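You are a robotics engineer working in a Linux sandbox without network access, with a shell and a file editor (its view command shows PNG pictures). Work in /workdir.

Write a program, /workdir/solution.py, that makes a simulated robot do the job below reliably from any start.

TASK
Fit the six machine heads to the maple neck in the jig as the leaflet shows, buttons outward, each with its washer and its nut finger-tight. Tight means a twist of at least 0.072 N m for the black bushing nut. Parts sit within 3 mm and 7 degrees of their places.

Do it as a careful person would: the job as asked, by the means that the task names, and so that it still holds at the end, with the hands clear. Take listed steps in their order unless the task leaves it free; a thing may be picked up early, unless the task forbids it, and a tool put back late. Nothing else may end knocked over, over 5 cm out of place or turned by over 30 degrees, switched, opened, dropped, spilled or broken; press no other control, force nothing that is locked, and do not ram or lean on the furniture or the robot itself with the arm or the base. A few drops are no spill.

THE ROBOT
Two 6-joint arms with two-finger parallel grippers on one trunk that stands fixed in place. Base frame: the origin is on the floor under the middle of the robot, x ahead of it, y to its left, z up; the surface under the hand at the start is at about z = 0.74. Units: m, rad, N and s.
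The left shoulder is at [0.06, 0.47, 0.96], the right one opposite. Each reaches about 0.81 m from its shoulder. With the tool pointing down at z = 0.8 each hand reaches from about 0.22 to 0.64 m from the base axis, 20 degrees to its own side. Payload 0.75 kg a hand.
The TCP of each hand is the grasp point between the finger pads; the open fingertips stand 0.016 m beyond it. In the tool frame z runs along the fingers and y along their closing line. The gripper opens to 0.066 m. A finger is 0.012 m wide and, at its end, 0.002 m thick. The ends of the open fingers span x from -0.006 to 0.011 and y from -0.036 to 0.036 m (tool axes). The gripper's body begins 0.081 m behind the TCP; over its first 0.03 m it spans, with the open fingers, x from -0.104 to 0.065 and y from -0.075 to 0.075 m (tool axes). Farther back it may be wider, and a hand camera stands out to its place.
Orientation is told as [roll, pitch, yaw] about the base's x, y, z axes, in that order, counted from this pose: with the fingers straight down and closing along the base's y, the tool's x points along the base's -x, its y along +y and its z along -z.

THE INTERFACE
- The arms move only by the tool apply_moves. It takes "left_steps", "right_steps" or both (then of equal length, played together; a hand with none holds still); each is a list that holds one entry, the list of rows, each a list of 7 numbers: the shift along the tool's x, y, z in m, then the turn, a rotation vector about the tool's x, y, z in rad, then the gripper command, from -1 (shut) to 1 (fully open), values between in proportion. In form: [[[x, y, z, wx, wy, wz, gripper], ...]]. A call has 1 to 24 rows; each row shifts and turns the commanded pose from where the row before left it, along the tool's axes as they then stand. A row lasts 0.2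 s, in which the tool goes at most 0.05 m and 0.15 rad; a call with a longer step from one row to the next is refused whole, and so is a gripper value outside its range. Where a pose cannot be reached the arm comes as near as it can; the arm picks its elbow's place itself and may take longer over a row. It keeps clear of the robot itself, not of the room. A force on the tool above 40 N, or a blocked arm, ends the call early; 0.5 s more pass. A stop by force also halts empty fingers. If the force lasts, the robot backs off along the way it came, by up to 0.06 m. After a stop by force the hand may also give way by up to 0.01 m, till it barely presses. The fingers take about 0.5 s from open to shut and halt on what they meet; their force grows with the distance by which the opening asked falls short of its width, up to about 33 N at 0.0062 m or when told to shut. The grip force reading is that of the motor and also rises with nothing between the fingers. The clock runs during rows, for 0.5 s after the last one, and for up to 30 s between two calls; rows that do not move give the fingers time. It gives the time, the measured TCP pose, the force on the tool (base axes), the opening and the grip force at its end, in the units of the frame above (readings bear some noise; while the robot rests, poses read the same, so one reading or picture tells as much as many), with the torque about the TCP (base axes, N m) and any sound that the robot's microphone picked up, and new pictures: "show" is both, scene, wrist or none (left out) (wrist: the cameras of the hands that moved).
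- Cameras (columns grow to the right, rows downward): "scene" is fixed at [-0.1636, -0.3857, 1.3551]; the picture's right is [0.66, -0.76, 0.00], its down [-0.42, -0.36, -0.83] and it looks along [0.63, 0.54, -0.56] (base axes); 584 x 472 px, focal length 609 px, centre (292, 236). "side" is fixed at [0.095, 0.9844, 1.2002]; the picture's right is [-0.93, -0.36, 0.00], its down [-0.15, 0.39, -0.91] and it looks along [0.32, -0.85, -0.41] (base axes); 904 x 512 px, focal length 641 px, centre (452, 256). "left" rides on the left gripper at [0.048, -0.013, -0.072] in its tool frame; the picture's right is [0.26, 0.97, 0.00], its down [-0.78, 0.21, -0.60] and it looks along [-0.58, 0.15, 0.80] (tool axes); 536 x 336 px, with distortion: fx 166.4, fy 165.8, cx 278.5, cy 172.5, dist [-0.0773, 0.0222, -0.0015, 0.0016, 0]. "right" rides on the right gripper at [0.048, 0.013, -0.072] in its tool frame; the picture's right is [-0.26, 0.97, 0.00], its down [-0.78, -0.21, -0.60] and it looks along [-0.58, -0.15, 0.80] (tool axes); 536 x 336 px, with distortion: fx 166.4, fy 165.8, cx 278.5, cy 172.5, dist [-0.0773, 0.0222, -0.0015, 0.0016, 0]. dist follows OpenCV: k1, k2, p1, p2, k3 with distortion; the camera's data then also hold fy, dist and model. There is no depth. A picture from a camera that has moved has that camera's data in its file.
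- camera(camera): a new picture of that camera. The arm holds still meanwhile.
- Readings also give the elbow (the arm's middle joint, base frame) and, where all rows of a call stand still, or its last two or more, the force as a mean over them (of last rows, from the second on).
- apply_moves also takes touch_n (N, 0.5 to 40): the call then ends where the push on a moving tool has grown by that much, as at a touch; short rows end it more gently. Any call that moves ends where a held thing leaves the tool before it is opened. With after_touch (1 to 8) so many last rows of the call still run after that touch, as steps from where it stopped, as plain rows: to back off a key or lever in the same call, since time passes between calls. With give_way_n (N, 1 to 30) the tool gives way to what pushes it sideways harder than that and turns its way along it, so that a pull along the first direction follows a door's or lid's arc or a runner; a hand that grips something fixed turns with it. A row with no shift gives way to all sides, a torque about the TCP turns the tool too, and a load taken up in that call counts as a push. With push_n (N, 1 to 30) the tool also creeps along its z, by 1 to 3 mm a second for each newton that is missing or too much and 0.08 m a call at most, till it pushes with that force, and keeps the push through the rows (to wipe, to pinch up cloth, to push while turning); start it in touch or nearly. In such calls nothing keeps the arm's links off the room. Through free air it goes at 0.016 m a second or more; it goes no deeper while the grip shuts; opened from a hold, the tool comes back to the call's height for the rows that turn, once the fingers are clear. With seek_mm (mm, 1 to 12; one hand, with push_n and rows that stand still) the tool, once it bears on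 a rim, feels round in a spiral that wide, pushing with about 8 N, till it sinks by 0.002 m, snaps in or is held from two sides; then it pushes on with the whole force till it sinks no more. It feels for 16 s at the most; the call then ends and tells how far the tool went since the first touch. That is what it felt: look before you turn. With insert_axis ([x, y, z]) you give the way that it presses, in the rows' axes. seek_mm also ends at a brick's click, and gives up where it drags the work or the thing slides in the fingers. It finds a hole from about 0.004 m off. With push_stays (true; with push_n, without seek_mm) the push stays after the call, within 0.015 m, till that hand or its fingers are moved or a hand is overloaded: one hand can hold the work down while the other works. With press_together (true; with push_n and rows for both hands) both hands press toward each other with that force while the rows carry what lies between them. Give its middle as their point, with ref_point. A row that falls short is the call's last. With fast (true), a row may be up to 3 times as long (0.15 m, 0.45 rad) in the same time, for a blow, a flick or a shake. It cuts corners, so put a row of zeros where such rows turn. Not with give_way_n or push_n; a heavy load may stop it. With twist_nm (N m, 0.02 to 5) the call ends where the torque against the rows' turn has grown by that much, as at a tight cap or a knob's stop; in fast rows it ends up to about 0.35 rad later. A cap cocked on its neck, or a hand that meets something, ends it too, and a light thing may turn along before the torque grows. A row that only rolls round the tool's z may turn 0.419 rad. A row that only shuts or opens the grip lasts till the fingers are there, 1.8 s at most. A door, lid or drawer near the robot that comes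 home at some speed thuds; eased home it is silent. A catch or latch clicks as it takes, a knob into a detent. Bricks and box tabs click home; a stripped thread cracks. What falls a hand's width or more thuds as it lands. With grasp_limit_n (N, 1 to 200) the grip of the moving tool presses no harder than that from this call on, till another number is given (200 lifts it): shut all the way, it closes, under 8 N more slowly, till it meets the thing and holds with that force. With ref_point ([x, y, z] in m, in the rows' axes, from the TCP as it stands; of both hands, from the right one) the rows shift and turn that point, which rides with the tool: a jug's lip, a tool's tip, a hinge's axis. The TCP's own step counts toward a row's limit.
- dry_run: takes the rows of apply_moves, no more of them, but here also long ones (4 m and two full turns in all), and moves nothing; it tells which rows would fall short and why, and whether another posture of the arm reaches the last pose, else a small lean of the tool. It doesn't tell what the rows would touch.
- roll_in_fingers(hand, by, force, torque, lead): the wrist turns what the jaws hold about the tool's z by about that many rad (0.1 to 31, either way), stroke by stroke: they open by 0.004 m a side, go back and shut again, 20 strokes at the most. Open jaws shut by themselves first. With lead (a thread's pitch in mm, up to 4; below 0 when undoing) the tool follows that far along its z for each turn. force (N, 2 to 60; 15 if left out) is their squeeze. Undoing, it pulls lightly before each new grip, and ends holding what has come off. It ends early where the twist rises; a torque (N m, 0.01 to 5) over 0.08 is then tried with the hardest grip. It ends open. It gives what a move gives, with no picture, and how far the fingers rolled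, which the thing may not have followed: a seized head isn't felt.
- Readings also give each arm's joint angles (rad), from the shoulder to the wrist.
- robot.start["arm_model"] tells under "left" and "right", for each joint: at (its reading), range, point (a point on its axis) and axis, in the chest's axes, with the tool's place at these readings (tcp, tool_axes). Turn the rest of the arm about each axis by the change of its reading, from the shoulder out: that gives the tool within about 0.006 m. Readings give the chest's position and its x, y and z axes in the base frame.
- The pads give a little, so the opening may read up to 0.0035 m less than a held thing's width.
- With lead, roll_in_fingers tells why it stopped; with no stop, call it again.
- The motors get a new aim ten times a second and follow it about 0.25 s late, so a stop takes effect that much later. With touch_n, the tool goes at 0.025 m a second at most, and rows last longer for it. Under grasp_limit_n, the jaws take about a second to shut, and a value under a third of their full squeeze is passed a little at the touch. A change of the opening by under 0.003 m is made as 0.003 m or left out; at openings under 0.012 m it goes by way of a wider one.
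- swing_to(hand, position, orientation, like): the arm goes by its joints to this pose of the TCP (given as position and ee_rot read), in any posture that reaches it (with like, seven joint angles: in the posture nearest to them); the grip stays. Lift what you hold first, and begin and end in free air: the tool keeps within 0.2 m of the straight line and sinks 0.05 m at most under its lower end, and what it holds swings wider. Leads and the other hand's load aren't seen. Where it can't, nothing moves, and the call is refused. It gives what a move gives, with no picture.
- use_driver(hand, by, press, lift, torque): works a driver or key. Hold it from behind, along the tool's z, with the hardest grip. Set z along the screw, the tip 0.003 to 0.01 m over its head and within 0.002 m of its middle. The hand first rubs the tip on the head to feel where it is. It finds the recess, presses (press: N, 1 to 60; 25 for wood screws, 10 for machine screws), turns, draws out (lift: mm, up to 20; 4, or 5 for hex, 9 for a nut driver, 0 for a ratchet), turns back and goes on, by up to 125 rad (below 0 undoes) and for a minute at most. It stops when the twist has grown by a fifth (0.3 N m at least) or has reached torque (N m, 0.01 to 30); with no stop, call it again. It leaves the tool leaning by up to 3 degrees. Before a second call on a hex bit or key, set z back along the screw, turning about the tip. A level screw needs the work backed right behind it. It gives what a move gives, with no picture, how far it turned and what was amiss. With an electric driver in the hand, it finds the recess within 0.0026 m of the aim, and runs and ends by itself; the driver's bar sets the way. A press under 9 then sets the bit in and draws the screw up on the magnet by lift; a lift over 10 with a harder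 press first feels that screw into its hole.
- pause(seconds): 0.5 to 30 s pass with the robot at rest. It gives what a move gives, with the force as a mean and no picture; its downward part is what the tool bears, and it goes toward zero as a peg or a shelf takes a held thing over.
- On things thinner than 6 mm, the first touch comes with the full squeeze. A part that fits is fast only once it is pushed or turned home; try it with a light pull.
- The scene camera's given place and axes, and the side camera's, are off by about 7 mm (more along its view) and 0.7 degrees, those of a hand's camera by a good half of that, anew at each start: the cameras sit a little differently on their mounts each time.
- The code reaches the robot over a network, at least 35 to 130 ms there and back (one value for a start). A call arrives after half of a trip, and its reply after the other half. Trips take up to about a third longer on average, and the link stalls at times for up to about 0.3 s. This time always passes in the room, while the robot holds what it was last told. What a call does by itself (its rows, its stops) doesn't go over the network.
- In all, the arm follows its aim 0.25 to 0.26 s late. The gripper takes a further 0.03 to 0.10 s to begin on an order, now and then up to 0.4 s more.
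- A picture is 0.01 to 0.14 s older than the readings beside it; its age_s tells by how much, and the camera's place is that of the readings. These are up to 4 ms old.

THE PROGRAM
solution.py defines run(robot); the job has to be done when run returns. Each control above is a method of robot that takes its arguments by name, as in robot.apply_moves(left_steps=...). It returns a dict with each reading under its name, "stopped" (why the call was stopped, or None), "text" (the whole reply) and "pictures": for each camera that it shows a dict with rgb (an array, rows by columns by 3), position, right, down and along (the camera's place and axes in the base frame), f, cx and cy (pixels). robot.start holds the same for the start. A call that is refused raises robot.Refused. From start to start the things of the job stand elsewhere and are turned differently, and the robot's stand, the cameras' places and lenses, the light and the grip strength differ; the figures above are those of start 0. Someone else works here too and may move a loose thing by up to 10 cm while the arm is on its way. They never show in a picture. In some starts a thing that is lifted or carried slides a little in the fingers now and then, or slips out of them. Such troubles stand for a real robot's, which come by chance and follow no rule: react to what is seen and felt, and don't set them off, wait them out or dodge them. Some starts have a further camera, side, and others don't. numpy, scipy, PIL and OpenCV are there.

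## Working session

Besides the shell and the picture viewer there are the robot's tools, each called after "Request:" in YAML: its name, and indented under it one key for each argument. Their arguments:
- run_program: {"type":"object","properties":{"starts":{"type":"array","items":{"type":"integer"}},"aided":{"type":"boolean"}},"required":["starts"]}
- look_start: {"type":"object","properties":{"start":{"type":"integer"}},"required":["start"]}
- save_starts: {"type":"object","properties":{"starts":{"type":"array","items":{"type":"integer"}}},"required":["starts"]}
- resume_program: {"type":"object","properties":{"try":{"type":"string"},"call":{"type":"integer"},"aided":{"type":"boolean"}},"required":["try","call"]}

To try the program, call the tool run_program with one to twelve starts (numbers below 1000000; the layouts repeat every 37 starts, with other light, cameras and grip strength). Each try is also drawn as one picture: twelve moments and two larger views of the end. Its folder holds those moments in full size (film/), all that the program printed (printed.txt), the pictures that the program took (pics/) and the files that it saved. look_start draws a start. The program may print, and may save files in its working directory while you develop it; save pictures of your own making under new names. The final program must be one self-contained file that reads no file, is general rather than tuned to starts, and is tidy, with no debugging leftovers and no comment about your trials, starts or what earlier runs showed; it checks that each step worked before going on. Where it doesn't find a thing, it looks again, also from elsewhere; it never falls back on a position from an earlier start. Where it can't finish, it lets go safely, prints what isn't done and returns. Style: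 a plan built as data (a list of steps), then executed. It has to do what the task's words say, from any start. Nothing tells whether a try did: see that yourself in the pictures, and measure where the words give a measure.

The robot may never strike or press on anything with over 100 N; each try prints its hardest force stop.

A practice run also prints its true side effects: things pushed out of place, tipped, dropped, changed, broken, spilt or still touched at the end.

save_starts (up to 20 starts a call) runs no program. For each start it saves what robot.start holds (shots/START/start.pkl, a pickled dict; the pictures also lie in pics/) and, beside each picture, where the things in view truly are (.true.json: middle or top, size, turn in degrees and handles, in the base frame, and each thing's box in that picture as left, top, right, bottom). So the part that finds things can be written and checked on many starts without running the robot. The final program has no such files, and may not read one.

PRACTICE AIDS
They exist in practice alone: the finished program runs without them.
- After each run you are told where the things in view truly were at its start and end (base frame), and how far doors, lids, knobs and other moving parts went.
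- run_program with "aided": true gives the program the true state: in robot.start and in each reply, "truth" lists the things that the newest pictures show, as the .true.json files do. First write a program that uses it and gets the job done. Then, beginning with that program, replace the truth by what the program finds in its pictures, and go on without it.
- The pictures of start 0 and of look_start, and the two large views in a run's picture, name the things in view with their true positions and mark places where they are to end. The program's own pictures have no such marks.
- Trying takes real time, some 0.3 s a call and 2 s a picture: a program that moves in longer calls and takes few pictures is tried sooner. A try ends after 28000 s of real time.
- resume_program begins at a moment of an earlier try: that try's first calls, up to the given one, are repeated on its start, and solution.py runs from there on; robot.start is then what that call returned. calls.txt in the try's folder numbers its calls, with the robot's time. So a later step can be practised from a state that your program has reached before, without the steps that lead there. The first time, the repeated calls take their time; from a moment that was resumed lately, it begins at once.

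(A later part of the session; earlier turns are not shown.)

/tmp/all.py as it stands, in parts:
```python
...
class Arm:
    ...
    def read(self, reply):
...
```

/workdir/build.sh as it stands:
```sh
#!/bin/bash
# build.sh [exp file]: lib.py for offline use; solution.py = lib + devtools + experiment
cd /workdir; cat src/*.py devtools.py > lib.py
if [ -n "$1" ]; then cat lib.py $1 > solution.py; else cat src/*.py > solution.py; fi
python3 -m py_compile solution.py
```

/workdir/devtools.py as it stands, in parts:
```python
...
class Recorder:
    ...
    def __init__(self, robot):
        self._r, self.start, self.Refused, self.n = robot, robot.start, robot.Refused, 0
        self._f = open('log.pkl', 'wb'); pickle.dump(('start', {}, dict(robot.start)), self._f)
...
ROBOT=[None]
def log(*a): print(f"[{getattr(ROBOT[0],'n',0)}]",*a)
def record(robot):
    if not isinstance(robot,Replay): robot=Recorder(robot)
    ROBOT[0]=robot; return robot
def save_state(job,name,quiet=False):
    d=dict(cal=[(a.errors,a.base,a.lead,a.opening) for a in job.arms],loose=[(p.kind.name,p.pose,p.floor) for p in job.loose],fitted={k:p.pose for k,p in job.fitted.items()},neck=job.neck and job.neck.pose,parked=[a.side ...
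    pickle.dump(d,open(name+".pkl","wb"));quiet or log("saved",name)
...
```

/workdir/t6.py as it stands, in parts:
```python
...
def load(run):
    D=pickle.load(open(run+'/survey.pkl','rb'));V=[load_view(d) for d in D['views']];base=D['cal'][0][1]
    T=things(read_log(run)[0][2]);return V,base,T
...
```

Request:
run_program:
  starts: [1,2,6,7,9,10,12,17,20,25,32,36]
  aided: true

```text
start 1: the program crashed; ended at 0 s after 0 calls; force stops 0; side effects: none; picture: runs/025_start1/film.png
truly, at the start (base frame, m): maple guitar neck middle [0.6, 0.222, 0.753], turned -91.0 degrees; black machine head middle [0.301, 0.424, 0.763], turned -56.0 degrees; steel washer middle [0.378, 0.083, 0.741], turned 60.0 degrees; black machine head middle [0.401, 0.395, 0.763], turned -30.0 degrees; steel washer middle [0.334, 0.064, 0.741], turned 92.0 degrees; black machine head middle [0.329, 0.554, 0.763], turned -41.0 degrees; steel washer middle [0.337, 0.002, 0.741], turned 79.0 degrees; black machine head middle [0.265, 0.539, 0.763], turned 162.0 degrees; steel washer middle [0.374, -0.037, 0.741], turned 98.0 degrees; black machine head middle [0.375, 0.317, 0.763], turned 150.0 degrees; steel washer middle [0.284, -0.013, 0.741], turned 85.0 degrees; black machine head middle [0.35, 0.239, 0.763], turned 131.0 degrees; steel washer middle [0.368, -0.132, 0.741], turned 114.0 degrees; black bushing nut middle [0.303, 0.353, 0.743], turned -140.0 degrees; black bushing nut middle [0.337, 0.181, 0.743], turned 149.0 degrees; black bushing nut middle [0.391, 0.145, 0.743], turned -116.0 degrees
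truly, at the end (base frame, m): maple guitar neck middle [0.6, 0.222, 0.753], turned -91.0 degrees; black machine head middle [0.301, 0.424, 0.763], turned -56.0 degrees; steel washer middle [0.378, 0.083, 0.741], turned 60.0 degrees; black machine head middle [0.401, 0.395, 0.763], turned -30.0 degrees; steel washer middle [0.334, 0.064, 0.741], turned 92.0 degrees; black machine head middle [0.329, 0.554, 0.763], turned -41.0 degrees; steel washer middle [0.337, 0.002, 0.741], turned 79.0 degrees; black machine head middle [0.265, 0.539, 0.763], turned 162.0 degrees; steel washer middle [0.374, -0.037, 0.741], turned 98.0 degrees; black machine head middle [0.375, 0.317, 0.763], turned 150.0 degrees; steel washer middle [0.284, -0.013, 0.741], turned 85.0 degrees; black machine head middle [0.35, 0.239, 0.763], turned 131.0 degrees; steel washer middle [0.368, -0.132, 0.741], turned 114.0 degrees; black bushing nut middle [0.303, 0.353, 0.743], turned -140.0 degrees; black bushing nut middle [0.337, 0.181, 0.743], turned 149.0 degrees; black bushing nut middle [0.391, 0.145, 0.743], turned -116.0 degrees
Traceback (most recent call last):
  File "solution.py", line 1949, in run
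    _run(record(robot))
    ~~~~^^^^^^^^^^^^^^^
  File "solution.py", line 1848, in run
    undone = list(itertools.dropwhile(lambda step: carry_out(job, step), PLAN))
  File "solution.py", line 1848, in <lambda>
    undone = list(itertools.dropwhile(lambda step: carry_out(job, step), PLAN))
                                                   ~~~~~~~~~^^^^^^^^^^^
  File "solution.py", line 1946, in carry_out
    log('==',step.what,round(getattr(ROBOT[0],'last',{'t':0})['t']));ok=co(job,step)
                             ~~~~~~~~~~~~~~~~~~~~~~~~~~~~~~~~^^^^^
TypeError: 'function' object is not subscriptable

start 2: the program crashed; ended at 0 s after 0 calls; force stops 0; side effects: none; picture: runs/025_start2/film.png
truly, at the start (base frame, m): maple guitar neck middle [0.598, 0.178, 0.753], turned -89.0 degrees; black machine head middle [0.285, 0.391, 0.763], turned -6.0 degrees; steel washer middle [0.338, 0.177, 0.741], turned 75.0 degrees; black machine head middle [0.375, 0.625, 0.763], turned -148.0 degrees; steel washer middle [0.342, 0.084, 0.741], turned 83.0 degrees; black machine head middle [0.317, 0.455, 0.763], turned 75.0 degrees; steel washer middle [0.363, 0.003, 0.741], turned 75.0 degrees; black machine head middle [0.371, 0.34, 0.763], turned -37.0 degrees; steel washer middle [0.358, -0.053, 0.741], turned 88.0 degrees; black machine head middle [0.346, 0.521, 0.763], turned 160.0 degrees; steel washer middle [0.356, 0.045, 0.741], turned 110.0 degrees; black machine head middle [0.309, 0.269, 0.763], turned -36.0 degrees; steel washer middle [0.349, -0.096, 0.741], turned 95.0 degrees; black bushing nut middle [0.323, 0.216, 0.743], turned -80.0 degrees; black bushing nut middle [0.379, 0.246, 0.743], turned -150.0 degrees; black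 bushing nut middle [0.398, 0.067, 0.743], turned 45.0 degrees
truly, at the end (base frame, m): maple guitar neck middle [0.598, 0.178, 0.753], turned -89.0 degrees; black machine head middle [0.285, 0.391, 0.763], turned -6.0 degrees; steel washer middle [0.338, 0.177, 0.741], turned 75.0 degrees; black machine head middle [0.375, 0.625, 0.763], turned -148.0 degrees; steel washer middle [0.342, 0.084, 0.741], turned 83.0 degrees; black machine head middle [0.317, 0.455, 0.763], turned 75.0 degrees; steel washer middle [0.363, 0.003, 0.741], turned 75.0 degrees; black machine head middle [0.371, 0.34, 0.763], turned -37.0 degrees; steel washer middle [0.358, -0.053, 0.741], turned 88.0 degrees; black machine head middle [0.346, 0.521, 0.763], turned 160.0 degrees; steel washer middle [0.356, 0.045, 0.741], turned 110.0 degrees; black machine head middle [0.309, 0.269, 0.763], turned -36.0 degrees; steel washer middle [0.349, -0.096, 0.741], turned 95.0 degrees; black bushing nut middle [0.323, 0.216, 0.743], turned -80.0 degrees; black bushing nut middle [0.379, 0.246, 0.743], turned -150.0 degrees; black bushing nut middle [0.398, 0.067, 0.743], turned 45.0 degrees
Traceback (most recent call last):
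  File "solution.py", line 1949, in run
    _run(record(robot))
    ~~~~^^^^^^^^^^^^^^^
  File "solution.py", line 1848, in run
    undone = list(itertools.dropwhile(lambda step: carry_out(job, step), PLAN))
  File "solution.py", line 1848, in <lambda>
    undone = list(itertools.dropwhile(lambda step: carry_out(job, step), PLAN))
                                                   ~~~~~~~~~^^^^^^^^^^^
  File "solution.py", line 1946, in carry_out
    log('==',step.what,round(getattr(ROBOT[0],'last',{'t':0})['t']));ok=co(job,step)
                             ~~~~~~~~~~~~~~~~~~~~~~~~~~~~~~~~^^^^^
TypeError: 'function' object is not subscriptable

start 6: the program crashed; ended at 0 s after 0 calls; force stops 0; side effects: none; picture: runs/025_start6/film.png
truly, at the start (base frame, m): maple guitar neck middle [0.651, 0.089, 0.753], turned -90.0 degrees; black machine head middle [0.414, 0.42, 0.763], turned -113.0 degrees; steel washer middle [0.345, 0.089, 0.746], turned 88.0 degrees; black machine head middle [0.412, 0.303, 0.763], turned -8.0 degrees; steel washer middle [0.406, 0.06, 0.741], turned 73.0 degrees; black machine head middle [0.363, 0.37, 0.763], turned 89.0 degrees; steel washer middle [0.332, -0.024, 0.741], turned 96.0 degrees; black machine head middle [0.397, 0.496, 0.763], turned 18.0 degrees; steel washer middle [0.423, 0.024, 0.741], turned 85.0 degrees; black machine head middle [0.43, 0.222, 0.763], turned 27.0 degrees; steel washer middle [0.332, -0.06, 0.741], turned 82.0 degrees; black machine head middle [0.415, -0.111, 0.763], turned -47.0 degrees; steel washer middle [0.391, -0.177, 0.741], turned 118.0 degrees; black bushing nut middle [0.369, 0.271, 0.743], turned -52.0 degrees; black bushing nut middle [0.441, 0.059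, 0.743], turned 171.0 degrees; black bushing nut middle [0.352, 0.158, 0.743], turned -96.0 degrees
truly, at the end (base frame, m): maple guitar neck middle [0.651, 0.089, 0.753], turned -90.0 degrees; black machine head middle [0.414, 0.42, 0.763], turned -113.0 degrees; steel washer middle [0.345, 0.089, 0.746], turned 88.0 degrees; black machine head middle [0.412, 0.303, 0.763], turned -8.0 degrees; steel washer middle [0.406, 0.06, 0.741], turned 73.0 degrees; black machine head middle [0.363, 0.37, 0.763], turned 89.0 degrees; steel washer middle [0.332, -0.024, 0.741], turned 96.0 degrees; black machine head middle [0.397, 0.496, 0.763], turned 18.0 degrees; steel washer middle [0.423, 0.024, 0.741], turned 85.0 degrees; black machine head middle [0.43, 0.222, 0.763], turned 27.0 degrees; steel washer middle [0.332, -0.06, 0.741], turned 82.0 degrees; black machine head middle [0.415, -0.111, 0.763], turned -47.0 degrees; steel washer middle [0.391, -0.177, 0.741], turned 118.0 degrees; black bushing nut middle [0.369, 0.271, 0.743], turned -52.0 degrees; black bushing nut middle [0.441, 0.059, 0.743], turned 171.0 degrees; black bushing nut middle [0.352, 0.158, 0.743], turned -96.0 degrees
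Traceback (most recent call last):
  File "solution.py", line 1949, in run
    _run(record(robot))
    ~~~~^^^^^^^^^^^^^^^
  File "solution.py", line 1848, in run
    undone = list(itertools.dropwhile(lambda step: carry_out(job, step), PLAN))
  File "solution.py", line 1848, in <lambda>
    undone = list(itertools.dropwhile(lambda step: carry_out(job, step), PLAN))
                                                   ~~~~~~~~~^^^^^^^^^^^
  File "solution.py", line 1946, in carry_out
    log('==',step.what,round(getattr(ROBOT[0],'last',{'t':0})['t']));ok=co(job,step)
                             ~~~~~~~~~~~~~~~~~~~~~~~~~~~~~~~~^^^^^
TypeError: 'function' object is not subscriptable

start 7: the program crashed; ended at 0 s after 0 calls; force stops 0; side effects: none; picture: runs/025_start7/film.png
truly, at the start (base frame, m): maple guitar neck middle [0.734, 0.256, 0.753], turned -89.0 degrees; black machine head middle [0.565, 0.598, 0.763], turned -127.0 degrees; steel washer middle [0.531, 0.184, 0.741], turned 79.0 degrees; black machine head middle [0.486, 0.253, 0.763], turned -166.0 degrees; steel washer middle [0.49, 0.006, 0.741], turned 89.0 degrees; black machine head middle [0.506, 0.347, 0.763], turned -26.0 degrees; steel washer middle [0.486, 0.118, 0.741], turned 111.0 degrees; black machine head middle [0.423, 0.254, 0.763], turned -79.0 degrees; steel washer middle [0.488, -0.068, 0.741], turned 95.0 degrees; black machine head middle [0.441, 0.425, 0.763], turned 102.0 degrees; steel washer middle [0.43, -0.046, 0.741], turned 88.0 degrees; black machine head middle [0.5, 0.457, 0.763], turned -8.0 degrees; steel washer middle [0.49, -0.186, 0.741], turned 60.0 degrees; black bushing nut middle [0.516, -0.028, 0.743], turned 179.0 degrees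; black bushing nut middle [0.452, 0.184, 0.743], turned -155.0 degrees; black bushing nut middle [0.531, 0.121, 0.743], turned -150.0 degrees
truly, at the end (base frame, m): maple guitar neck middle [0.734, 0.256, 0.753], turned -89.0 degrees; black machine head middle [0.565, 0.598, 0.763], turned -127.0 degrees; steel washer middle [0.531, 0.184, 0.741], turned 79.0 degrees; black machine head middle [0.486, 0.253, 0.763], turned -166.0 degrees; steel washer middle [0.49, 0.006, 0.741], turned 89.0 degrees; black machine head middle [0.506, 0.347, 0.763], turned -26.0 degrees; steel washer middle [0.486, 0.118, 0.741], turned 111.0 degrees; black machine head middle [0.423, 0.254, 0.763], turned -79.0 degrees; steel washer middle [0.488, -0.068, 0.741], turned 95.0 degrees; black machine head middle [0.441, 0.425, 0.763], turned 102.0 degrees; steel washer middle [0.43, -0.046, 0.741], turned 88.0 degrees; black machine head middle [0.5, 0.457, 0.763], turned -8.0 degrees; steel washer middle [0.49, -0.186, 0.741], turned 60.0 degrees; black bushing nut middle [0.516, -0.028, 0.743], turned 179.0 degrees; black bushing nut middle [0.452, 0.184, 0.743], turned -155.0 degrees; black bushing nut middle [0.531, 0.121, 0.743], turned -150.0 degrees
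Traceback (most recent call last):
  File "solution.py", line 1949, in run
    _run(record(robot))
    ~~~~^^^^^^^^^^^^^^^
  File "solution.py", line 1848, in run
    undone = list(itertools.dropwhile(lambda step: carry_out(job, step), PLAN))
  File "solution.py", line 1848, in <lambda>
    undone = list(itertools.dropwhile(lambda step: carry_out(job, step), PLAN))
                                                   ~~~~~~~~~^^^^^^^^^^^
  File "solution.py", line 1946, in carry_out
    log('==',step.what,round(getattr(ROBOT[0],'last',{'t':0})['t']));ok=co(job,step)
                             ~~~~~~~~~~~~~~~~~~~~~~~~~~~~~~~~^^^^^
TypeError: 'function' object is not subscriptable

start 9: the program crashed; ended at 0 s after 0 calls; force stops 0; side effects: none; picture: runs/025_start9/film.png
truly, at the start (base frame, m): maple guitar neck middle [0.684, 0.269, 0.753], turned -90.0 degrees; black machine head middle [0.42, 0.556, 0.763], turned 43.0 degrees; steel washer middle [0.48, 0.149, 0.741], turned 110.0 degrees; black machine head middle [0.368, 0.569, 0.763], turned 176.0 degrees; steel washer middle [0.476, 0.249, 0.741], turned 76.0 degrees; black machine head middle [0.475, 0.616, 0.763], turned 103.0 degrees; steel washer middle [0.431, 0.177, 0.741], turned 80.0 degrees; black machine head middle [0.48, 0.433, 0.763], turned -144.0 degrees; steel washer middle [0.365, 0.065, 0.741], turned 89.0 degrees; black machine head middle [0.416, 0.288, 0.763], turned -24.0 degrees; steel washer middle [0.456, 0.059, 0.741], turned 79.0 degrees; black machine head middle [0.383, 0.362, 0.763], turned 41.0 degrees; steel washer middle [0.4, -0.068, 0.741], turned 93.0 degrees; black bushing nut middle [0.434, 0.223, 0.743], turned 178.0 degrees; black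 bushing nut middle [0.451, 0.019, 0.743], turned 126.0 degrees; black bushing nut middle [0.457, -0.04, 0.743], turned -151.0 degrees
truly, at the end (base frame, m): maple guitar neck middle [0.684, 0.269, 0.753], turned -90.0 degrees; black machine head middle [0.42, 0.556, 0.763], turned 43.0 degrees; steel washer middle [0.48, 0.149, 0.741], turned 110.0 degrees; black machine head middle [0.368, 0.569, 0.763], turned 176.0 degrees; steel washer middle [0.476, 0.249, 0.741], turned 76.0 degrees; black machine head middle [0.475, 0.616, 0.763], turned 103.0 degrees; steel washer middle [0.431, 0.177, 0.741], turned 80.0 degrees; black machine head middle [0.48, 0.433, 0.763], turned -144.0 degrees; steel washer middle [0.365, 0.065, 0.741], turned 89.0 degrees; black machine head middle [0.416, 0.288, 0.763], turned -24.0 degrees; steel washer middle [0.456, 0.059, 0.741], turned 79.0 degrees; black machine head middle [0.383, 0.362, 0.763], turned 41.0 degrees; steel washer middle [0.4, -0.068, 0.741], turned 93.0 degrees; black bushing nut middle [0.434, 0.223, 0.743], turned 178.0 degrees; black bushing nut middle [0.451, 0.019, 0.743], turned 126.0 degrees; black bushing nut middle [0.457, -0.04, 0.743], turned -151.0 degrees
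Traceback (most recent call last):
  File "solution.py", line 1949, in run
    _run(record(robot))
    ~~~~^^^^^^^^^^^^^^^
  File "solution.py", line 1848, in run
    undone = list(itertools.dropwhile(lambda step: carry_out(job, step), PLAN))
  File "solution.py", line 1848, in <lambda>
    undone = list(itertools.dropwhile(lambda step: carry_out(job, step), PLAN))
                                                   ~~~~~~~~~^^^^^^^^^^^
  File "solution.py", line 1946, in carry_out
    log('==',step.what,round(getattr(ROBOT[0],'last',{'t':0})['t']));ok=co(job,step)
                             ~~~~~~~~~~~~~~~~~~~~~~~~~~~~~~~~^^^^^
TypeError: 'function' object is not subscriptable

start 10: the program crashed; ended at 0 s after 0 calls; force stops 0; side effects: none; picture: runs/025_start10/film.png
truly, at the start (base frame, m): maple guitar neck middle [0.531, 0.169, 0.753], turned -92.0 degrees; black machine head middle [0.41, 0.657, 0.763], turned 135.0 degrees; steel washer middle [0.336, 0.159, 0.741], turned 121.0 degrees; black machine head middle [0.278, 0.317, 0.763], turned 167.0 degrees; steel washer middle [0.218, 0.137, 0.741], turned 84.0 degrees; black machine head middle [0.281, 0.23, 0.763], turned 174.0 degrees; steel washer middle [0.314, 0.018, 0.741], turned 105.0 degrees; black machine head middle [0.253, 0.5, 0.763], turned 29.0 degrees; steel washer middle [0.233, 0.016, 0.741], turned 87.0 degrees; black machine head middle [0.289, 0.147, 0.763], turned 170.0 degrees; steel washer middle [0.292, -0.032, 0.741], turned 68.0 degrees; black machine head middle [0.294, 0.429, 0.763], turned 152.0 degrees; steel washer middle [0.36, -0.112, 0.741], turned 111.0 degrees; black bushing nut middle [0.325, 0.199, 0.743], turned 15.0 degrees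; black bushing nut middle [0.32, 0.3, 0.743], turned 32.0 degrees; black bushing nut middle [0.296, -0.086, 0.743], turned -34.0 degrees
truly, at the end (base frame, m): maple guitar neck middle [0.531, 0.169, 0.753], turned -92.0 degrees; black machine head middle [0.41, 0.657, 0.763], turned 135.0 degrees; steel washer middle [0.336, 0.159, 0.741], turned 121.0 degrees; black machine head middle [0.278, 0.317, 0.763], turned 167.0 degrees; steel washer middle [0.218, 0.137, 0.741], turned 84.0 degrees; black machine head middle [0.281, 0.23, 0.763], turned 174.0 degrees; steel washer middle [0.314, 0.018, 0.741], turned 105.0 degrees; black machine head middle [0.253, 0.5, 0.763], turned 29.0 degrees; steel washer middle [0.233, 0.016, 0.741], turned 87.0 degrees; black machine head middle [0.289, 0.147, 0.763], turned 170.0 degrees; steel washer middle [0.292, -0.032, 0.741], turned 68.0 degrees; black machine head middle [0.294, 0.429, 0.763], turned 152.0 degrees; steel washer middle [0.36, -0.112, 0.741], turned 111.0 degrees; black bushing nut middle [0.325, 0.199, 0.743], turned 15.0 degrees; black bushing nut middle [0.32, 0.3, 0.743], turned 32.0 degrees; black bushing nut middle [0.296, -0.086, 0.743], turned -34.0 degrees
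Traceback (most recent call last):
  File "solution.py", line 1949, in run
    _run(record(robot))
    ~~~~^^^^^^^^^^^^^^^
  File "solution.py", line 1848, in run
    undone = list(itertools.dropwhile(lambda step: carry_out(job, step), PLAN))
  File "solution.py", line 1848, in <lambda>
    undone = list(itertools.dropwhile(lambda step: carry_out(job, step), PLAN))
                                                   ~~~~~~~~~^^^^^^^^^^^
  File "solution.py", line 1946, in carry_out
    log('==',step.what,round(getattr(ROBOT[0],'last',{'t':0})['t']));ok=co(job,step)
                             ~~~~~~~~~~~~~~~~~~~~~~~~~~~~~~~~^^^^^
TypeError: 'function' object is not subscriptable

start 12: the program crashed; ended at 0 s after 0 calls; force stops 0; side effects: none; picture: runs/025_start12/film.png
truly, at the start (base frame, m): maple guitar neck middle [0.637, 0.219, 0.753], turned -86.0 degrees; black machine head middle [0.388, 0.482, 0.763], turned -94.0 degrees; steel washer middle [0.323, 0.146, 0.741], turned 82.0 degrees; black machine head middle [0.405, 0.29, 0.763], turned -25.0 degrees; steel washer middle [0.345, 0.101, 0.741], turned 96.0 degrees; black machine head middle [0.431, 0.148, 0.763], turned 159.0 degrees; steel washer middle [0.346, -0.041, 0.749], turned 91.0 degrees; black machine head middle [0.437, 0.216, 0.763], turned -58.0 degrees; steel washer middle [0.418, -0.123, 0.741], turned 93.0 degrees; black machine head middle [0.402, 0.063, 0.763], turned -162.0 degrees; steel washer middle [0.428, -0.163, 0.741], turned 118.0 degrees; black machine head middle [0.362, 0.379, 0.763], turned 37.0 degrees; steel washer middle [0.464, -0.241, 0.741], turned 119.0 degrees; black bushing nut middle [0.395, -0.054, 0.743], turned 23.0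 degrees; black bushing nut middle [0.338, -0.236, 0.743], turned -1.0 degrees; black bushing nut middle [0.352, 0.294, 0.743], turned 173.0 degrees
truly, at the end (base frame, m): maple guitar neck middle [0.637, 0.219, 0.753], turned -86.0 degrees; black machine head middle [0.388, 0.482, 0.763], turned -94.0 degrees; steel washer middle [0.323, 0.146, 0.741], turned 82.0 degrees; black machine head middle [0.405, 0.29, 0.763], turned -25.0 degrees; steel washer middle [0.345, 0.101, 0.741], turned 96.0 degrees; black machine head middle [0.431, 0.148, 0.763], turned 159.0 degrees; steel washer middle [0.346, -0.041, 0.749], turned 91.0 degrees; black machine head middle [0.437, 0.216, 0.763], turned -58.0 degrees; steel washer middle [0.418, -0.123, 0.741], turned 93.0 degrees; black machine head middle [0.402, 0.063, 0.763], turned -162.0 degrees; steel washer middle [0.428, -0.163, 0.741], turned 118.0 degrees; black machine head middle [0.362, 0.379, 0.763], turned 37.0 degrees; steel washer middle [0.464, -0.241, 0.741], turned 119.0 degrees; black bushing nut middle [0.395, -0.054, 0.743], turned 23.0 degrees; black bushing nut middle [0.338, -0.236, 0.743], turned -1.0 degrees; black bushing nut middle [0.352, 0.294, 0.743], turned 173.0 degrees
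Traceback (most recent call last):
  File "solution.py", line 1949, in run
    _run(record(robot))
    ~~~~^^^^^^^^^^^^^^^
  File "solution.py", line 1848, in run
    undone = list(itertools.dropwhile(lambda step: carry_out(job, step), PLAN))
  File "solution.py", line 1848, in <lambda>
    undone = list(itertools.dropwhile(lambda step: carry_out(job, step), PLAN))
                                                   ~~~~~~~~~^^^^^^^^^^^
  File "solution.py", line 1946, in carry_out
    log('==',step.what,round(getattr(ROBOT[0],'last',{'t':0})['t']));ok=co(job,step)
                             ~~~~~~~~~~~~~~~~~~~~~~~~~~~~~~~~^^^^^
TypeError: 'function' object is not subscriptable

start 17: the program crashed; ended at 0 s after 0 calls; force stops 0; side effects: none; picture: runs/025_start17/film.png
truly, at the start (base frame, m): maple guitar neck middle [0.671, 0.176, 0.753], turned -88.0 degrees; black machine head middle [0.462, 0.351, 0.763], turned -17.0 degrees; steel washer middle [0.463, 0.062, 0.741], turned 118.0 degrees; black machine head middle [0.448, 0.24, 0.763], turned 98.0 degrees; steel washer middle [0.438, 0.017, 0.741], turned 89.0 degrees; black machine head middle [0.427, 0.442, 0.763], turned -26.0 degrees; steel washer middle [0.398, 0.019, 0.749], turned 90.0 degrees; black machine head middle [0.408, 0.286, 0.763], turned -82.0 degrees; steel washer middle [0.398, -0.042, 0.749], turned 94.0 degrees; black machine head middle [0.486, 0.144, 0.763], turned 16.0 degrees; steel washer middle [0.398, -0.077, 0.749], turned 90.0 degrees; black machine head middle [0.369, 0.179, 0.763], turned 95.0 degrees; steel washer middle [0.495, -0.165, 0.741], turned 69.0 degrees; black bushing nut middle [0.396, 0.224, 0.743], turned -94.0 degrees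; black bushing nut middle [0.435, 0.145, 0.743], turned 17.0 degrees; black bushing nut middle [0.451, -0.027, 0.743], turned 119.0 degrees
truly, at the end (base frame, m): maple guitar neck middle [0.671, 0.176, 0.753], turned -88.0 degrees; black machine head middle [0.462, 0.351, 0.763], turned -17.0 degrees; steel washer middle [0.463, 0.062, 0.741], turned 118.0 degrees; black machine head middle [0.448, 0.24, 0.763], turned 98.0 degrees; steel washer middle [0.438, 0.017, 0.741], turned 89.0 degrees; black machine head middle [0.427, 0.442, 0.763], turned -26.0 degrees; steel washer middle [0.398, 0.019, 0.749], turned 90.0 degrees; black machine head middle [0.408, 0.286, 0.763], turned -82.0 degrees; steel washer middle [0.398, -0.042, 0.749], turned 94.0 degrees; black machine head middle [0.486, 0.144, 0.763], turned 16.0 degrees; steel washer middle [0.398, -0.077, 0.749], turned 90.0 degrees; black machine head middle [0.369, 0.179, 0.763], turned 95.0 degrees; steel washer middle [0.495, -0.165, 0.741], turned 69.0 degrees; black bushing nut middle [0.396, 0.224, 0.743], turned -94.0 degrees; black bushing nut middle [0.435, 0.145, 0.743], turned 17.0 degrees; black bushing nut middle [0.451, -0.027, 0.743], turned 119.0 degrees
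Traceback (most recent call last):
  File "solution.py", line 1949, in run
    _run(record(robot))
    ~~~~^^^^^^^^^^^^^^^
  File "solution.py", line 1848, in run
    undone = list(itertools.dropwhile(lambda step: carry_out(job, step), PLAN))
  File "solution.py", line 1848, in <lambda>
    undone = list(itertools.dropwhile(lambda step: carry_out(job, step), PLAN))
                                                   ~~~~~~~~~^^^^^^^^^^^
  File "solution.py", line 1946, in carry_out
    log('==',step.what,round(getattr(ROBOT[0],'last',{'t':0})['t']));ok=co(job,step)
                             ~~~~~~~~~~~~~~~~~~~~~~~~~~~~~~~~^^^^^
TypeError: 'function' object is not subscriptable

start 20: the program crashed; ended at 0 s after 0 calls; force stops 0; side effects: none; picture: runs/025_start20/film.png
truly, at the start (base frame, m): maple guitar neck middle [0.534, 0.248, 0.753], turned -87.0 degrees; black machine head middle [0.262, 0.639, 0.763], turned 104.0 degrees; steel washer middle [0.221, 0.241, 0.741], turned 69.0 degrees; black machine head middle [0.265, 0.484, 0.763], turned 85.0 degrees; steel washer middle [0.305, 0.02, 0.741], turned 101.0 degrees; black machine head middle [0.318, 0.432, 0.763], turned 90.0 degrees; steel washer middle [0.333, 0.072, 0.741], turned 65.0 degrees; black machine head middle [0.279, 0.282, 0.763], turned -75.0 degrees; steel washer middle [0.345, 0.116, 0.741], turned 86.0 degrees; black machine head middle [0.351, 0.59, 0.763], turned 109.0 degrees; steel washer middle [0.282, -0.043, 0.741], turned 81.0 degrees; black machine head middle [0.309, 0.183, 0.763], turned 61.0 degrees; steel washer middle [0.238, -0.095, 0.745], turned 101.0 degrees; black bushing nut middle [0.301, 0.118, 0.743], turned -127.0 degrees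; black bushing nut middle [0.344, 0.308, 0.743], turned 51.0 degrees; black bushing nut middle [0.323, 0.233, 0.743], turned 10.0 degrees
truly, at the end (base frame, m): maple guitar neck middle [0.534, 0.248, 0.753], turned -87.0 degrees; black machine head middle [0.262, 0.639, 0.763], turned 104.0 degrees; steel washer middle [0.221, 0.241, 0.741], turned 69.0 degrees; black machine head middle [0.265, 0.484, 0.763], turned 85.0 degrees; steel washer middle [0.305, 0.02, 0.741], turned 101.0 degrees; black machine head middle [0.318, 0.432, 0.763], turned 90.0 degrees; steel washer middle [0.333, 0.072, 0.741], turned 65.0 degrees; black machine head middle [0.279, 0.282, 0.763], turned -75.0 degrees; steel washer middle [0.345, 0.116, 0.741], turned 86.0 degrees; black machine head middle [0.351, 0.59, 0.763], turned 109.0 degrees; steel washer middle [0.282, -0.043, 0.741], turned 81.0 degrees; black machine head middle [0.309, 0.183, 0.763], turned 61.0 degrees; steel washer middle [0.238, -0.095, 0.745], turned 101.0 degrees; black bushing nut middle [0.301, 0.118, 0.743], turned -127.0 degrees; black bushing nut middle [0.344, 0.308, 0.743], turned 51.0 degrees; black bushing nut middle [0.323, 0.233, 0.743], turned 10.0 degrees
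Traceback (most recent call last):
  File "solution.py", line 1949, in run
    _run(record(robot))
    ~~~~^^^^^^^^^^^^^^^
  File "solution.py", line 1848, in run
    undone = list(itertools.dropwhile(lambda step: carry_out(job, step), PLAN))
  File "solution.py", line 1848, in <lambda>
    undone = list(itertools.dropwhile(lambda step: carry_out(job, step), PLAN))
                                                   ~~~~~~~~~^^^^^^^^^^^
  File "solution.py", line 1946, in carry_out
    log('==',step.what,round(getattr(ROBOT[0],'last',{'t':0})['t']));ok=co(job,step)
                             ~~~~~~~~~~~~~~~~~~~~~~~~~~~~~~~~^^^^^
TypeError: 'function' object is not subscriptable

start 25: the program crashed; ended at 0 s after 0 calls; force stops 0; side effects: none; picture: runs/025_start25/film.png
truly, at the start (base frame, m): maple guitar neck middle [0.684, 0.216, 0.753], turned -91.0 degrees; black machine head middle [0.38, 0.325, 0.763], turned -18.0 degrees; steel washer middle [0.469, 0.055, 0.741], turned 58.0 degrees; black machine head middle [0.394, 0.44, 0.763], turned 89.0 degrees; steel washer middle [0.452, 0.16, 0.741], turned 117.0 degrees; black machine head middle [0.45, 0.574, 0.763], turned 159.0 degrees; steel washer middle [0.412, 0.067, 0.741], turned 90.0 degrees; black machine head middle [0.449, 0.478, 0.763], turned 3.0 degrees; steel washer middle [0.369, 0.091, 0.741], turned 90.0 degrees; black machine head middle [0.446, 0.308, 0.763], turned -77.0 degrees; steel washer middle [0.479, -0.008, 0.741], turned 110.0 degrees; black machine head middle [0.412, 0.393, 0.763], turned -87.0 degrees; steel washer middle [0.383, -0.067, 0.741], turned 81.0 degrees; black bushing nut middle [0.447, -0.098, 0.743], turned 16.0 degrees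; black bushing nut middle [0.499, 0.267, 0.743], turned 96.0 degrees; black bushing nut middle [0.486, -0.135, 0.743], turned -38.0 degrees
truly, at the end (base frame, m): maple guitar neck middle [0.684, 0.216, 0.753], turned -91.0 degrees; black machine head middle [0.38, 0.325, 0.763], turned -18.0 degrees; steel washer middle [0.469, 0.055, 0.741], turned 58.0 degrees; black machine head middle [0.394, 0.44, 0.763], turned 89.0 degrees; steel washer middle [0.452, 0.16, 0.741], turned 117.0 degrees; black machine head middle [0.45, 0.574, 0.763], turned 159.0 degrees; steel washer middle [0.412, 0.067, 0.741], turned 90.0 degrees; black machine head middle [0.449, 0.478, 0.763], turned 3.0 degrees; steel washer middle [0.369, 0.091, 0.741], turned 90.0 degrees; black machine head middle [0.446, 0.308, 0.763], turned -77.0 degrees; steel washer middle [0.479, -0.008, 0.741], turned 110.0 degrees; black machine head middle [0.412, 0.393, 0.763], turned -87.0 degrees; steel washer middle [0.383, -0.067, 0.741], turned 81.0 degrees; black bushing nut middle [0.447, -0.098, 0.743], turned 16.0 degrees; black bushing nut middle [0.499, 0.267, 0.743], turned 96.0 degrees; black bushing nut middle [0.486, -0.135, 0.743], turned -38.0 degrees
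Traceback (most recent call last):
  File "solution.py", line 1949, in run
    _run(record(robot))
    ~~~~^^^^^^^^^^^^^^^
  File "solution.py", line 1848, in run
    undone = list(itertools.dropwhile(lambda step: carry_out(job, step), PLAN))
  File "solution.py", line 1848, in <lambda>
    undone = list(itertools.dropwhile(lambda step: carry_out(job, step), PLAN))
                                                   ~~~~~~~~~^^^^^^^^^^^
  File "solution.py", line 1946, in carry_out
    log('==',step.what,round(getattr(ROBOT[0],'last',{'t':0})['t']));ok=co(job,step)
                             ~~~~~~~~~~~~~~~~~~~~~~~~~~~~~~~~^^^^^
TypeError: 'function' object is not subscriptable

start 32: the program crashed; ended at 0 s after 0 calls; force stops 0; side effects: none; picture: runs/025_start32/film.png
truly, at the start (base frame, m): maple guitar neck middle [0.573, 0.335, 0.753], turned -87.0 degrees; black machine head middle [0.321, 0.501, 0.763], turned -161.0 degrees; steel washer middle [0.274, 0.279, 0.741], turned 97.0 degrees; black machine head middle [0.372, 0.263, 0.763], turned 94.0 degrees; steel washer middle [0.299, 0.176, 0.749], turned 87.0 degrees; black machine head middle [0.312, 0.59, 0.763], turned 149.0 degrees; steel washer middle [0.342, 0.099, 0.741], turned 92.0 degrees; black machine head middle [0.372, 0.626, 0.763], turned -1.0 degrees; steel washer middle [0.342, -0.006, 0.741], turned 95.0 degrees; black machine head middle [0.396, 0.435, 0.763], turned 28.0 degrees; steel washer middle [0.338, -0.045, 0.741], turned 65.0 degrees; black machine head middle [0.353, 0.154, 0.763], turned -107.0 degrees; steel washer middle [0.33, -0.09, 0.741], turned 92.0 degrees; black bushing nut middle [0.343, 0.316, 0.743], turned -163.0 degrees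; black bushing nut middle [0.401, 0.34, 0.743], turned -43.0 degrees; black bushing nut middle [0.38, 0.074, 0.743], turned 31.0 degrees
truly, at the end (base frame, m): maple guitar neck middle [0.573, 0.335, 0.753], turned -87.0 degrees; black machine head middle [0.321, 0.501, 0.763], turned -161.0 degrees; steel washer middle [0.274, 0.279, 0.741], turned 97.0 degrees; black machine head middle [0.372, 0.263, 0.763], turned 94.0 degrees; steel washer middle [0.299, 0.176, 0.749], turned 87.0 degrees; black machine head middle [0.312, 0.59, 0.763], turned 149.0 degrees; steel washer middle [0.342, 0.099, 0.741], turned 92.0 degrees; black machine head middle [0.372, 0.626, 0.763], turned -1.0 degrees; steel washer middle [0.342, -0.006, 0.741], turned 95.0 degrees; black machine head middle [0.396, 0.435, 0.763], turned 28.0 degrees; steel washer middle [0.338, -0.045, 0.741], turned 65.0 degrees; black machine head middle [0.353, 0.154, 0.763], turned -107.0 degrees; steel washer middle [0.33, -0.09, 0.741], turned 92.0 degrees; black bushing nut middle [0.343, 0.316, 0.743], turned -163.0 degrees; black bushing nut middle [0.401, 0.34, 0.743], turned -43.0 degrees; black bushing nut middle [0.38, 0.074, 0.743], turned 31.0 degrees
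Traceback (most recent call last):
  File "solution.py", line 1949, in run
    _run(record(robot))
    ~~~~^^^^^^^^^^^^^^^
  File "solution.py", line 1848, in run
    undone = list(itertools.dropwhile(lambda step: carry_out(job, step), PLAN))
  File "solution.py", line 1848, in <lambda>
    undone = list(itertools.dropwhile(lambda step: carry_out(job, step), PLAN))
                                                   ~~~~~~~~~^^^^^^^^^^^
  File "solution.py", line 1946, in carry_out
    log('==',step.what,round(getattr(ROBOT[0],'last',{'t':0})['t']));ok=co(job,step)
                             ~~~~~~~~~~~~~~~~~~~~~~~~~~~~~~~~^^^^^
TypeError: 'function' object is not subscriptable

start 36: the program crashed; ended at 0 s after 0 calls; force stops 0; side effects: none; picture: runs/025_start36/film.png
truly, at the start (base frame, m): maple guitar neck middle [0.685, 0.206, 0.753], turned -90.0 degrees; black machine head middle [0.427, 0.281, 0.763], turned 171.0 degrees; steel washer middle [0.463, 0.102, 0.741], turned 87.0 degrees; black machine head middle [0.447, 0.51, 0.763], turned -128.0 degrees; steel washer middle [0.453, 0.143, 0.741], turned 81.0 degrees; black machine head middle [0.432, 0.608, 0.763], turned 142.0 degrees; steel washer middle [0.472, -0.019, 0.741], turned 108.0 degrees; black machine head middle [0.395, 0.391, 0.763], turned -155.0 degrees; steel washer middle [0.437, 0.02, 0.741], turned 95.0 degrees; black machine head middle [0.46, 0.389, 0.763], turned 1.0 degrees; steel washer middle [0.472, -0.101, 0.741], turned 108.0 degrees; black machine head middle [0.391, 0.21, 0.763], turned 76.0 degrees; steel washer middle [0.412, -0.134, 0.741], turned 76.0 degrees; black bushing nut middle [0.443, 0.055, 0.743], turned 94.0 degrees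; black bushing nut middle [0.479, 0.032, 0.743], turned -108.0 degrees; black bushing nut middle [0.479, 0.316, 0.743], turned 95.0 degrees
truly, at the end (base frame, m): maple guitar neck middle [0.685, 0.206, 0.753], turned -90.0 degrees; black machine head middle [0.427, 0.281, 0.763], turned 171.0 degrees; steel washer middle [0.463, 0.102, 0.741], turned 87.0 degrees; black machine head middle [0.447, 0.51, 0.763], turned -128.0 degrees; steel washer middle [0.453, 0.143, 0.741], turned 81.0 degrees; black machine head middle [0.432, 0.608, 0.763], turned 142.0 degrees; steel washer middle [0.472, -0.019, 0.741], turned 108.0 degrees; black machine head middle [0.395, 0.391, 0.763], turned -155.0 degrees; steel washer middle [0.437, 0.02, 0.741], turned 95.0 degrees; black machine head middle [0.46, 0.389, 0.763], turned 1.0 degrees; steel washer middle [0.472, -0.101, 0.741], turned 108.0 degrees; black machine head middle [0.391, 0.21, 0.763], turned 76.0 degrees; steel washer middle [0.412, -0.134, 0.741], turned 76.0 degrees; black bushing nut middle [0.443, 0.055, 0.743], turned 94.0 degrees; black bushing nut middle [0.479, 0.032, 0.743], turned -108.0 degrees; black bushing nut middle [0.479, 0.316, 0.743], turned 95.0 degrees
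Traceback (most recent call last):
  File "solution.py", line 1949, in run
    _run(record(robot))
    ~~~~^^^^^^^^^^^^^^^
  File "solution.py", line 1848, in run
    undone = list(itertools.dropwhile(lambda step: carry_out(job, step), PLAN))
  File "solution.py", line 1848, in <lambda>
    undone = list(itertools.dropwhile(lambda step: carry_out(job, step), PLAN))
                                                   ~~~~~~~~~^^^^^^^^^^^
  File "solution.py", line 1946, in carry_out
    log('==',step.what,round(getattr(ROBOT[0],'last',{'t':0})['t']));ok=co(job,step)
                             ~~~~~~~~~~~~~~~~~~~~~~~~~~~~~~~~^^^^^
TypeError: 'function' object is not subscriptable
```

```bash
cd /workdir && rm -rf runs/025_*
sed -i "s/        self._r, self.start, self.Refused, self.n = robot, robot.start, robot.Refused, 0/        self._r, self.start, self.Refused, self.n, self.last = robot, robot.start, robot.Refused, 0, robot.start/" devtools.py
cat > exp.py <<'EOF'
_run=run
def run(robot):
    global PLAN
    PLAN=[s for s in PLAN if not s.what.startswith('tighten') or s.what[-1] in '2']
    global carry_out
    co=carry_out
    def carry_out(job,step):
        log('==',step.what,round(ROBOT[0].last['t']));ok=co(job,step)
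        save_state(job,f'state{ROBOT[0].n}',quiet=True)
        return ok
    try:_run(record(robot))
    except Exception:traceback.print_exc(file=sys.stdout)
    log('cpu',round(time.process_time()))
    print(' '*2000+'.')
EOF
cat > smoke.sh <<'EOF'
#!/bin/bash
# plays the logged replies of a run's beginning into solution.py
mkdir -p /tmp/smoke; cd /tmp/smoke; python3 - <<PY
import runpy,pickle
def read_log(path):
    out=[]
    with open(path+'/log.pkl','rb') as f:
        while len(out)<${2:-70}:
            try: out.append(pickle.load(f))
            except EOFError: break
    return out
class R:
    class Refused(Exception):pass
    def __init__(s):s.L=read_log('/workdir/runs/${1:-010_start0}');s.start=s.L[0][2];s.n=0
    def apply_moves(s,**kw):
        s.n+=1
        if s.n>=len(s.L):raise SystemExit('end of log')
        return s.L[s.n][2]
runpy.run_path('/workdir/solution.py')['run'](R())
PY
EOF
chmod +x smoke.sh; ./build.sh exp.py; ./smoke.sh 2>&1 | cut -c1-300 | tail -20
```

```text
  File "/workdir/solution.py", line 1946, in carry_out
    log('==',step.what,round(ROBOT[0].last['t']));ok=co(job,step)
                                                     ~~^^^^^^^^^^
  File "/workdir/solution.py", line 1839, in carry_out
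    if attempt(job, step.what, step.action, *step.arguments):
       ~~~~~~~^^^^^^^^^^^^^^^^^^^^^^^^^^^^^^^^^^^^^^^^^^^^^^
  File "/workdir/solution.py", line 1830, in attempt
    action(job, *arguments)
    ~~~~~~^^^^^^^^^^^^^^^^^
  File "/workdir/solution.py", line 977, in find_jig
    view = self.snap(arm, frame([x, y, 0.25], hand_axes(0.0, tilt * DEG)))
  File "/workdir/solution.py", line 972, in snap
    return arm.seen()
           ~~~~~~~~^^
  File "/workdir/solution.py", line 357, in seen
    return View(self.reply["pictures"][self.side], self)
                ~~~~~~~~~~~~~~~~~~~~~~^^^^^^^^^^^
KeyError: 'right'
[2] cpu 1
                                                                                                                                                                                                                                                                                                            
```

```bash
cd /workdir && python3 - <<'EOF'
s=open('smoke.sh').read()
s=s.replace('''        s.n+=1
        if s.n>=len(s.L):raise SystemExit('end of log')
        return s.L[s.n][2]''','''        s.k=getattr(s,'k',0)+1
        if s.k>400:raise SystemExit('enough')
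        if not kw.get('show'):return dict(s.L[s.n][2],stopped=None)
        side='left' if 'left_steps' in kw else 'right'
        while True:
            s.n+=1
            if s.n>=len(s.L):raise SystemExit('end of log')
            if side in (s.L[s.n][2].get('pictures') or {}):return s.L[s.n][2]''')
open('smoke.sh','w').write(s)
EOF
./smoke.sh 2>&1 | cut -c1-900 | tail -12; ls /tmp/smoke
```

```text
[0] == find the jig 0
[2] == calibrate the arms on the jig 9
[27] == find the parts 155
[39] neck 0.88 [128.3, -14.4, -0.0, -3.6, 1.3, -5.6] 0.98
[39] survey [0, 0, 0] [('head', [-128.9, 472.8, -0.6], np.float64(0.98), ''), ('head', [-133.2, 589.3, 0.9], np.float64(0.96), ''), ('head', [-112.3, 524.2, 1.4], np.float64(0.95), ''), ('head', [-94.4, 240.9, 0.5], np.float64(0.95), ''), ('head', [-153.9, 338.9, 1.1], np.float64(0.94), ''), ('head', [-77.0, 98.5, 0.5], np.float64(0.91), ''), ('nut', [-1.9, -154.9, -0.3], np.float64(1.0), ''), ('nut', [-79.6, 281.6, -0.1], np.float64(1.0), ''), ('sher', [-91.7, -2.6, -0.6], np.float64(1.0), ''), ('sher', [-129.9, 143.3, -0.3], np.float64(0.99), ''), ('sher', [-90.4, -68.1, -0.9], np.float64(0.99), ''), ('sher', [-147.9, -61.5, -0.6], np.float64(0.95), ''), ('nut', [-132.8, -140.6, -0.6], np.float64(0.93), ''), ('sher', [-175.7, 220.3, 1.2], np.float64(0.93), ''), ('nut', [-81.2, 151.4, -0.0], np.float64(0.84), ''), ('sher', [-181.0, 58.3, 0.1], np.float64(0.78), ''), ('nut', [-133.7, 199
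[39] == seat machine head 1 221
[39] carry machine head 2.6 left 36 232 78 [-94.4, 240.9, 0.5] [22.0, -42.0, 12.0]
end of log
log.pkl
state2.pkl
state27.pkl
state39.pkl
views39.pkl
```

```bash
cd /workdir && ls && wc -l src/*.py solution.py exp.py && cat exp.py && tail -3 /tmp/mem.txt
```

```text
__pycache__
build.sh
devtools.py
exp.py
fake.py
geo.py
lib.py
lib0.py
mont.py
names.py
old
pics
runs
shots
smoke.sh
solution.py
src
src_bak1
src_bak2
start0
t1.py
t10.py
t11.py
t12.py
t13.py
t14.py
t15.py
t16.py
t17.py
t18.py
t19.py
t2.py
t20.py
t3.py
t4.py
t5.py
t6.py
t7.py
t8.py
t9.py
t9b.py
v
   105 src/a_base.py
   254 src/b_arm.py
   229 src/c_view.py
   228 src/d_parts.py
    86 src/d_partsneck.py
   113 src/e_cell.py
   194 src/f_plan.py
   308 src/g_job.py
   144 src/h_neck.py
   148 src/i_posts.py
    41 src/j_run.py
  1952 solution.py
    14 exp.py
  3816 total
_run=run
def run(robot):
    global PLAN
    PLAN=[s for s in PLAN if not s.what.startswith('tighten') or s.what[-1] in '2']
    global carry_out
    co=carry_out
    def carry_out(job,step):
        log('==',step.what,round(ROBOT[0].last['t']));ok=co(job,step)
        save_state(job,f'state{ROBOT[0].n}',quiet=True)
        return ok
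    try:_run(record(robot))
    except Exception:traceback.print_exc(file=sys.stdout)
    log('cpu',round(time.process_time()))
    print(' '*2000+'.')
19:10:38 390 0.25
19:11:08 350 0.15
19:11:38 334 0.39
```

```bash
cd /workdir && ./build.sh exp.py && ./smoke.sh 2>&1 | tail -8 | cut -c1-200
```

```text
[0] == find the jig 0
[2] == calibrate the arms on the jig 9
[27] == find the parts 155
[39] neck 0.88 [128.3, -14.4, -0.0, -3.6, 1.3, -5.6] 0.98
[39] survey [0, 0, 0] [('head', [-128.9, 472.8, -0.6], np.float64(0.98), ''), ('head', [-133.2, 589.3, 0.9], np.float64(0.96), ''), ('head', [-112.3, 524.2, 1.4], np.float64(0.95), ''), ('head', [-94.
[39] == seat machine head 1 221
[39] carry machine head 2.6 left 36 232 78 [-94.4, 240.9, 0.5] [22.0, -42.0, 12.0]
end of log
```

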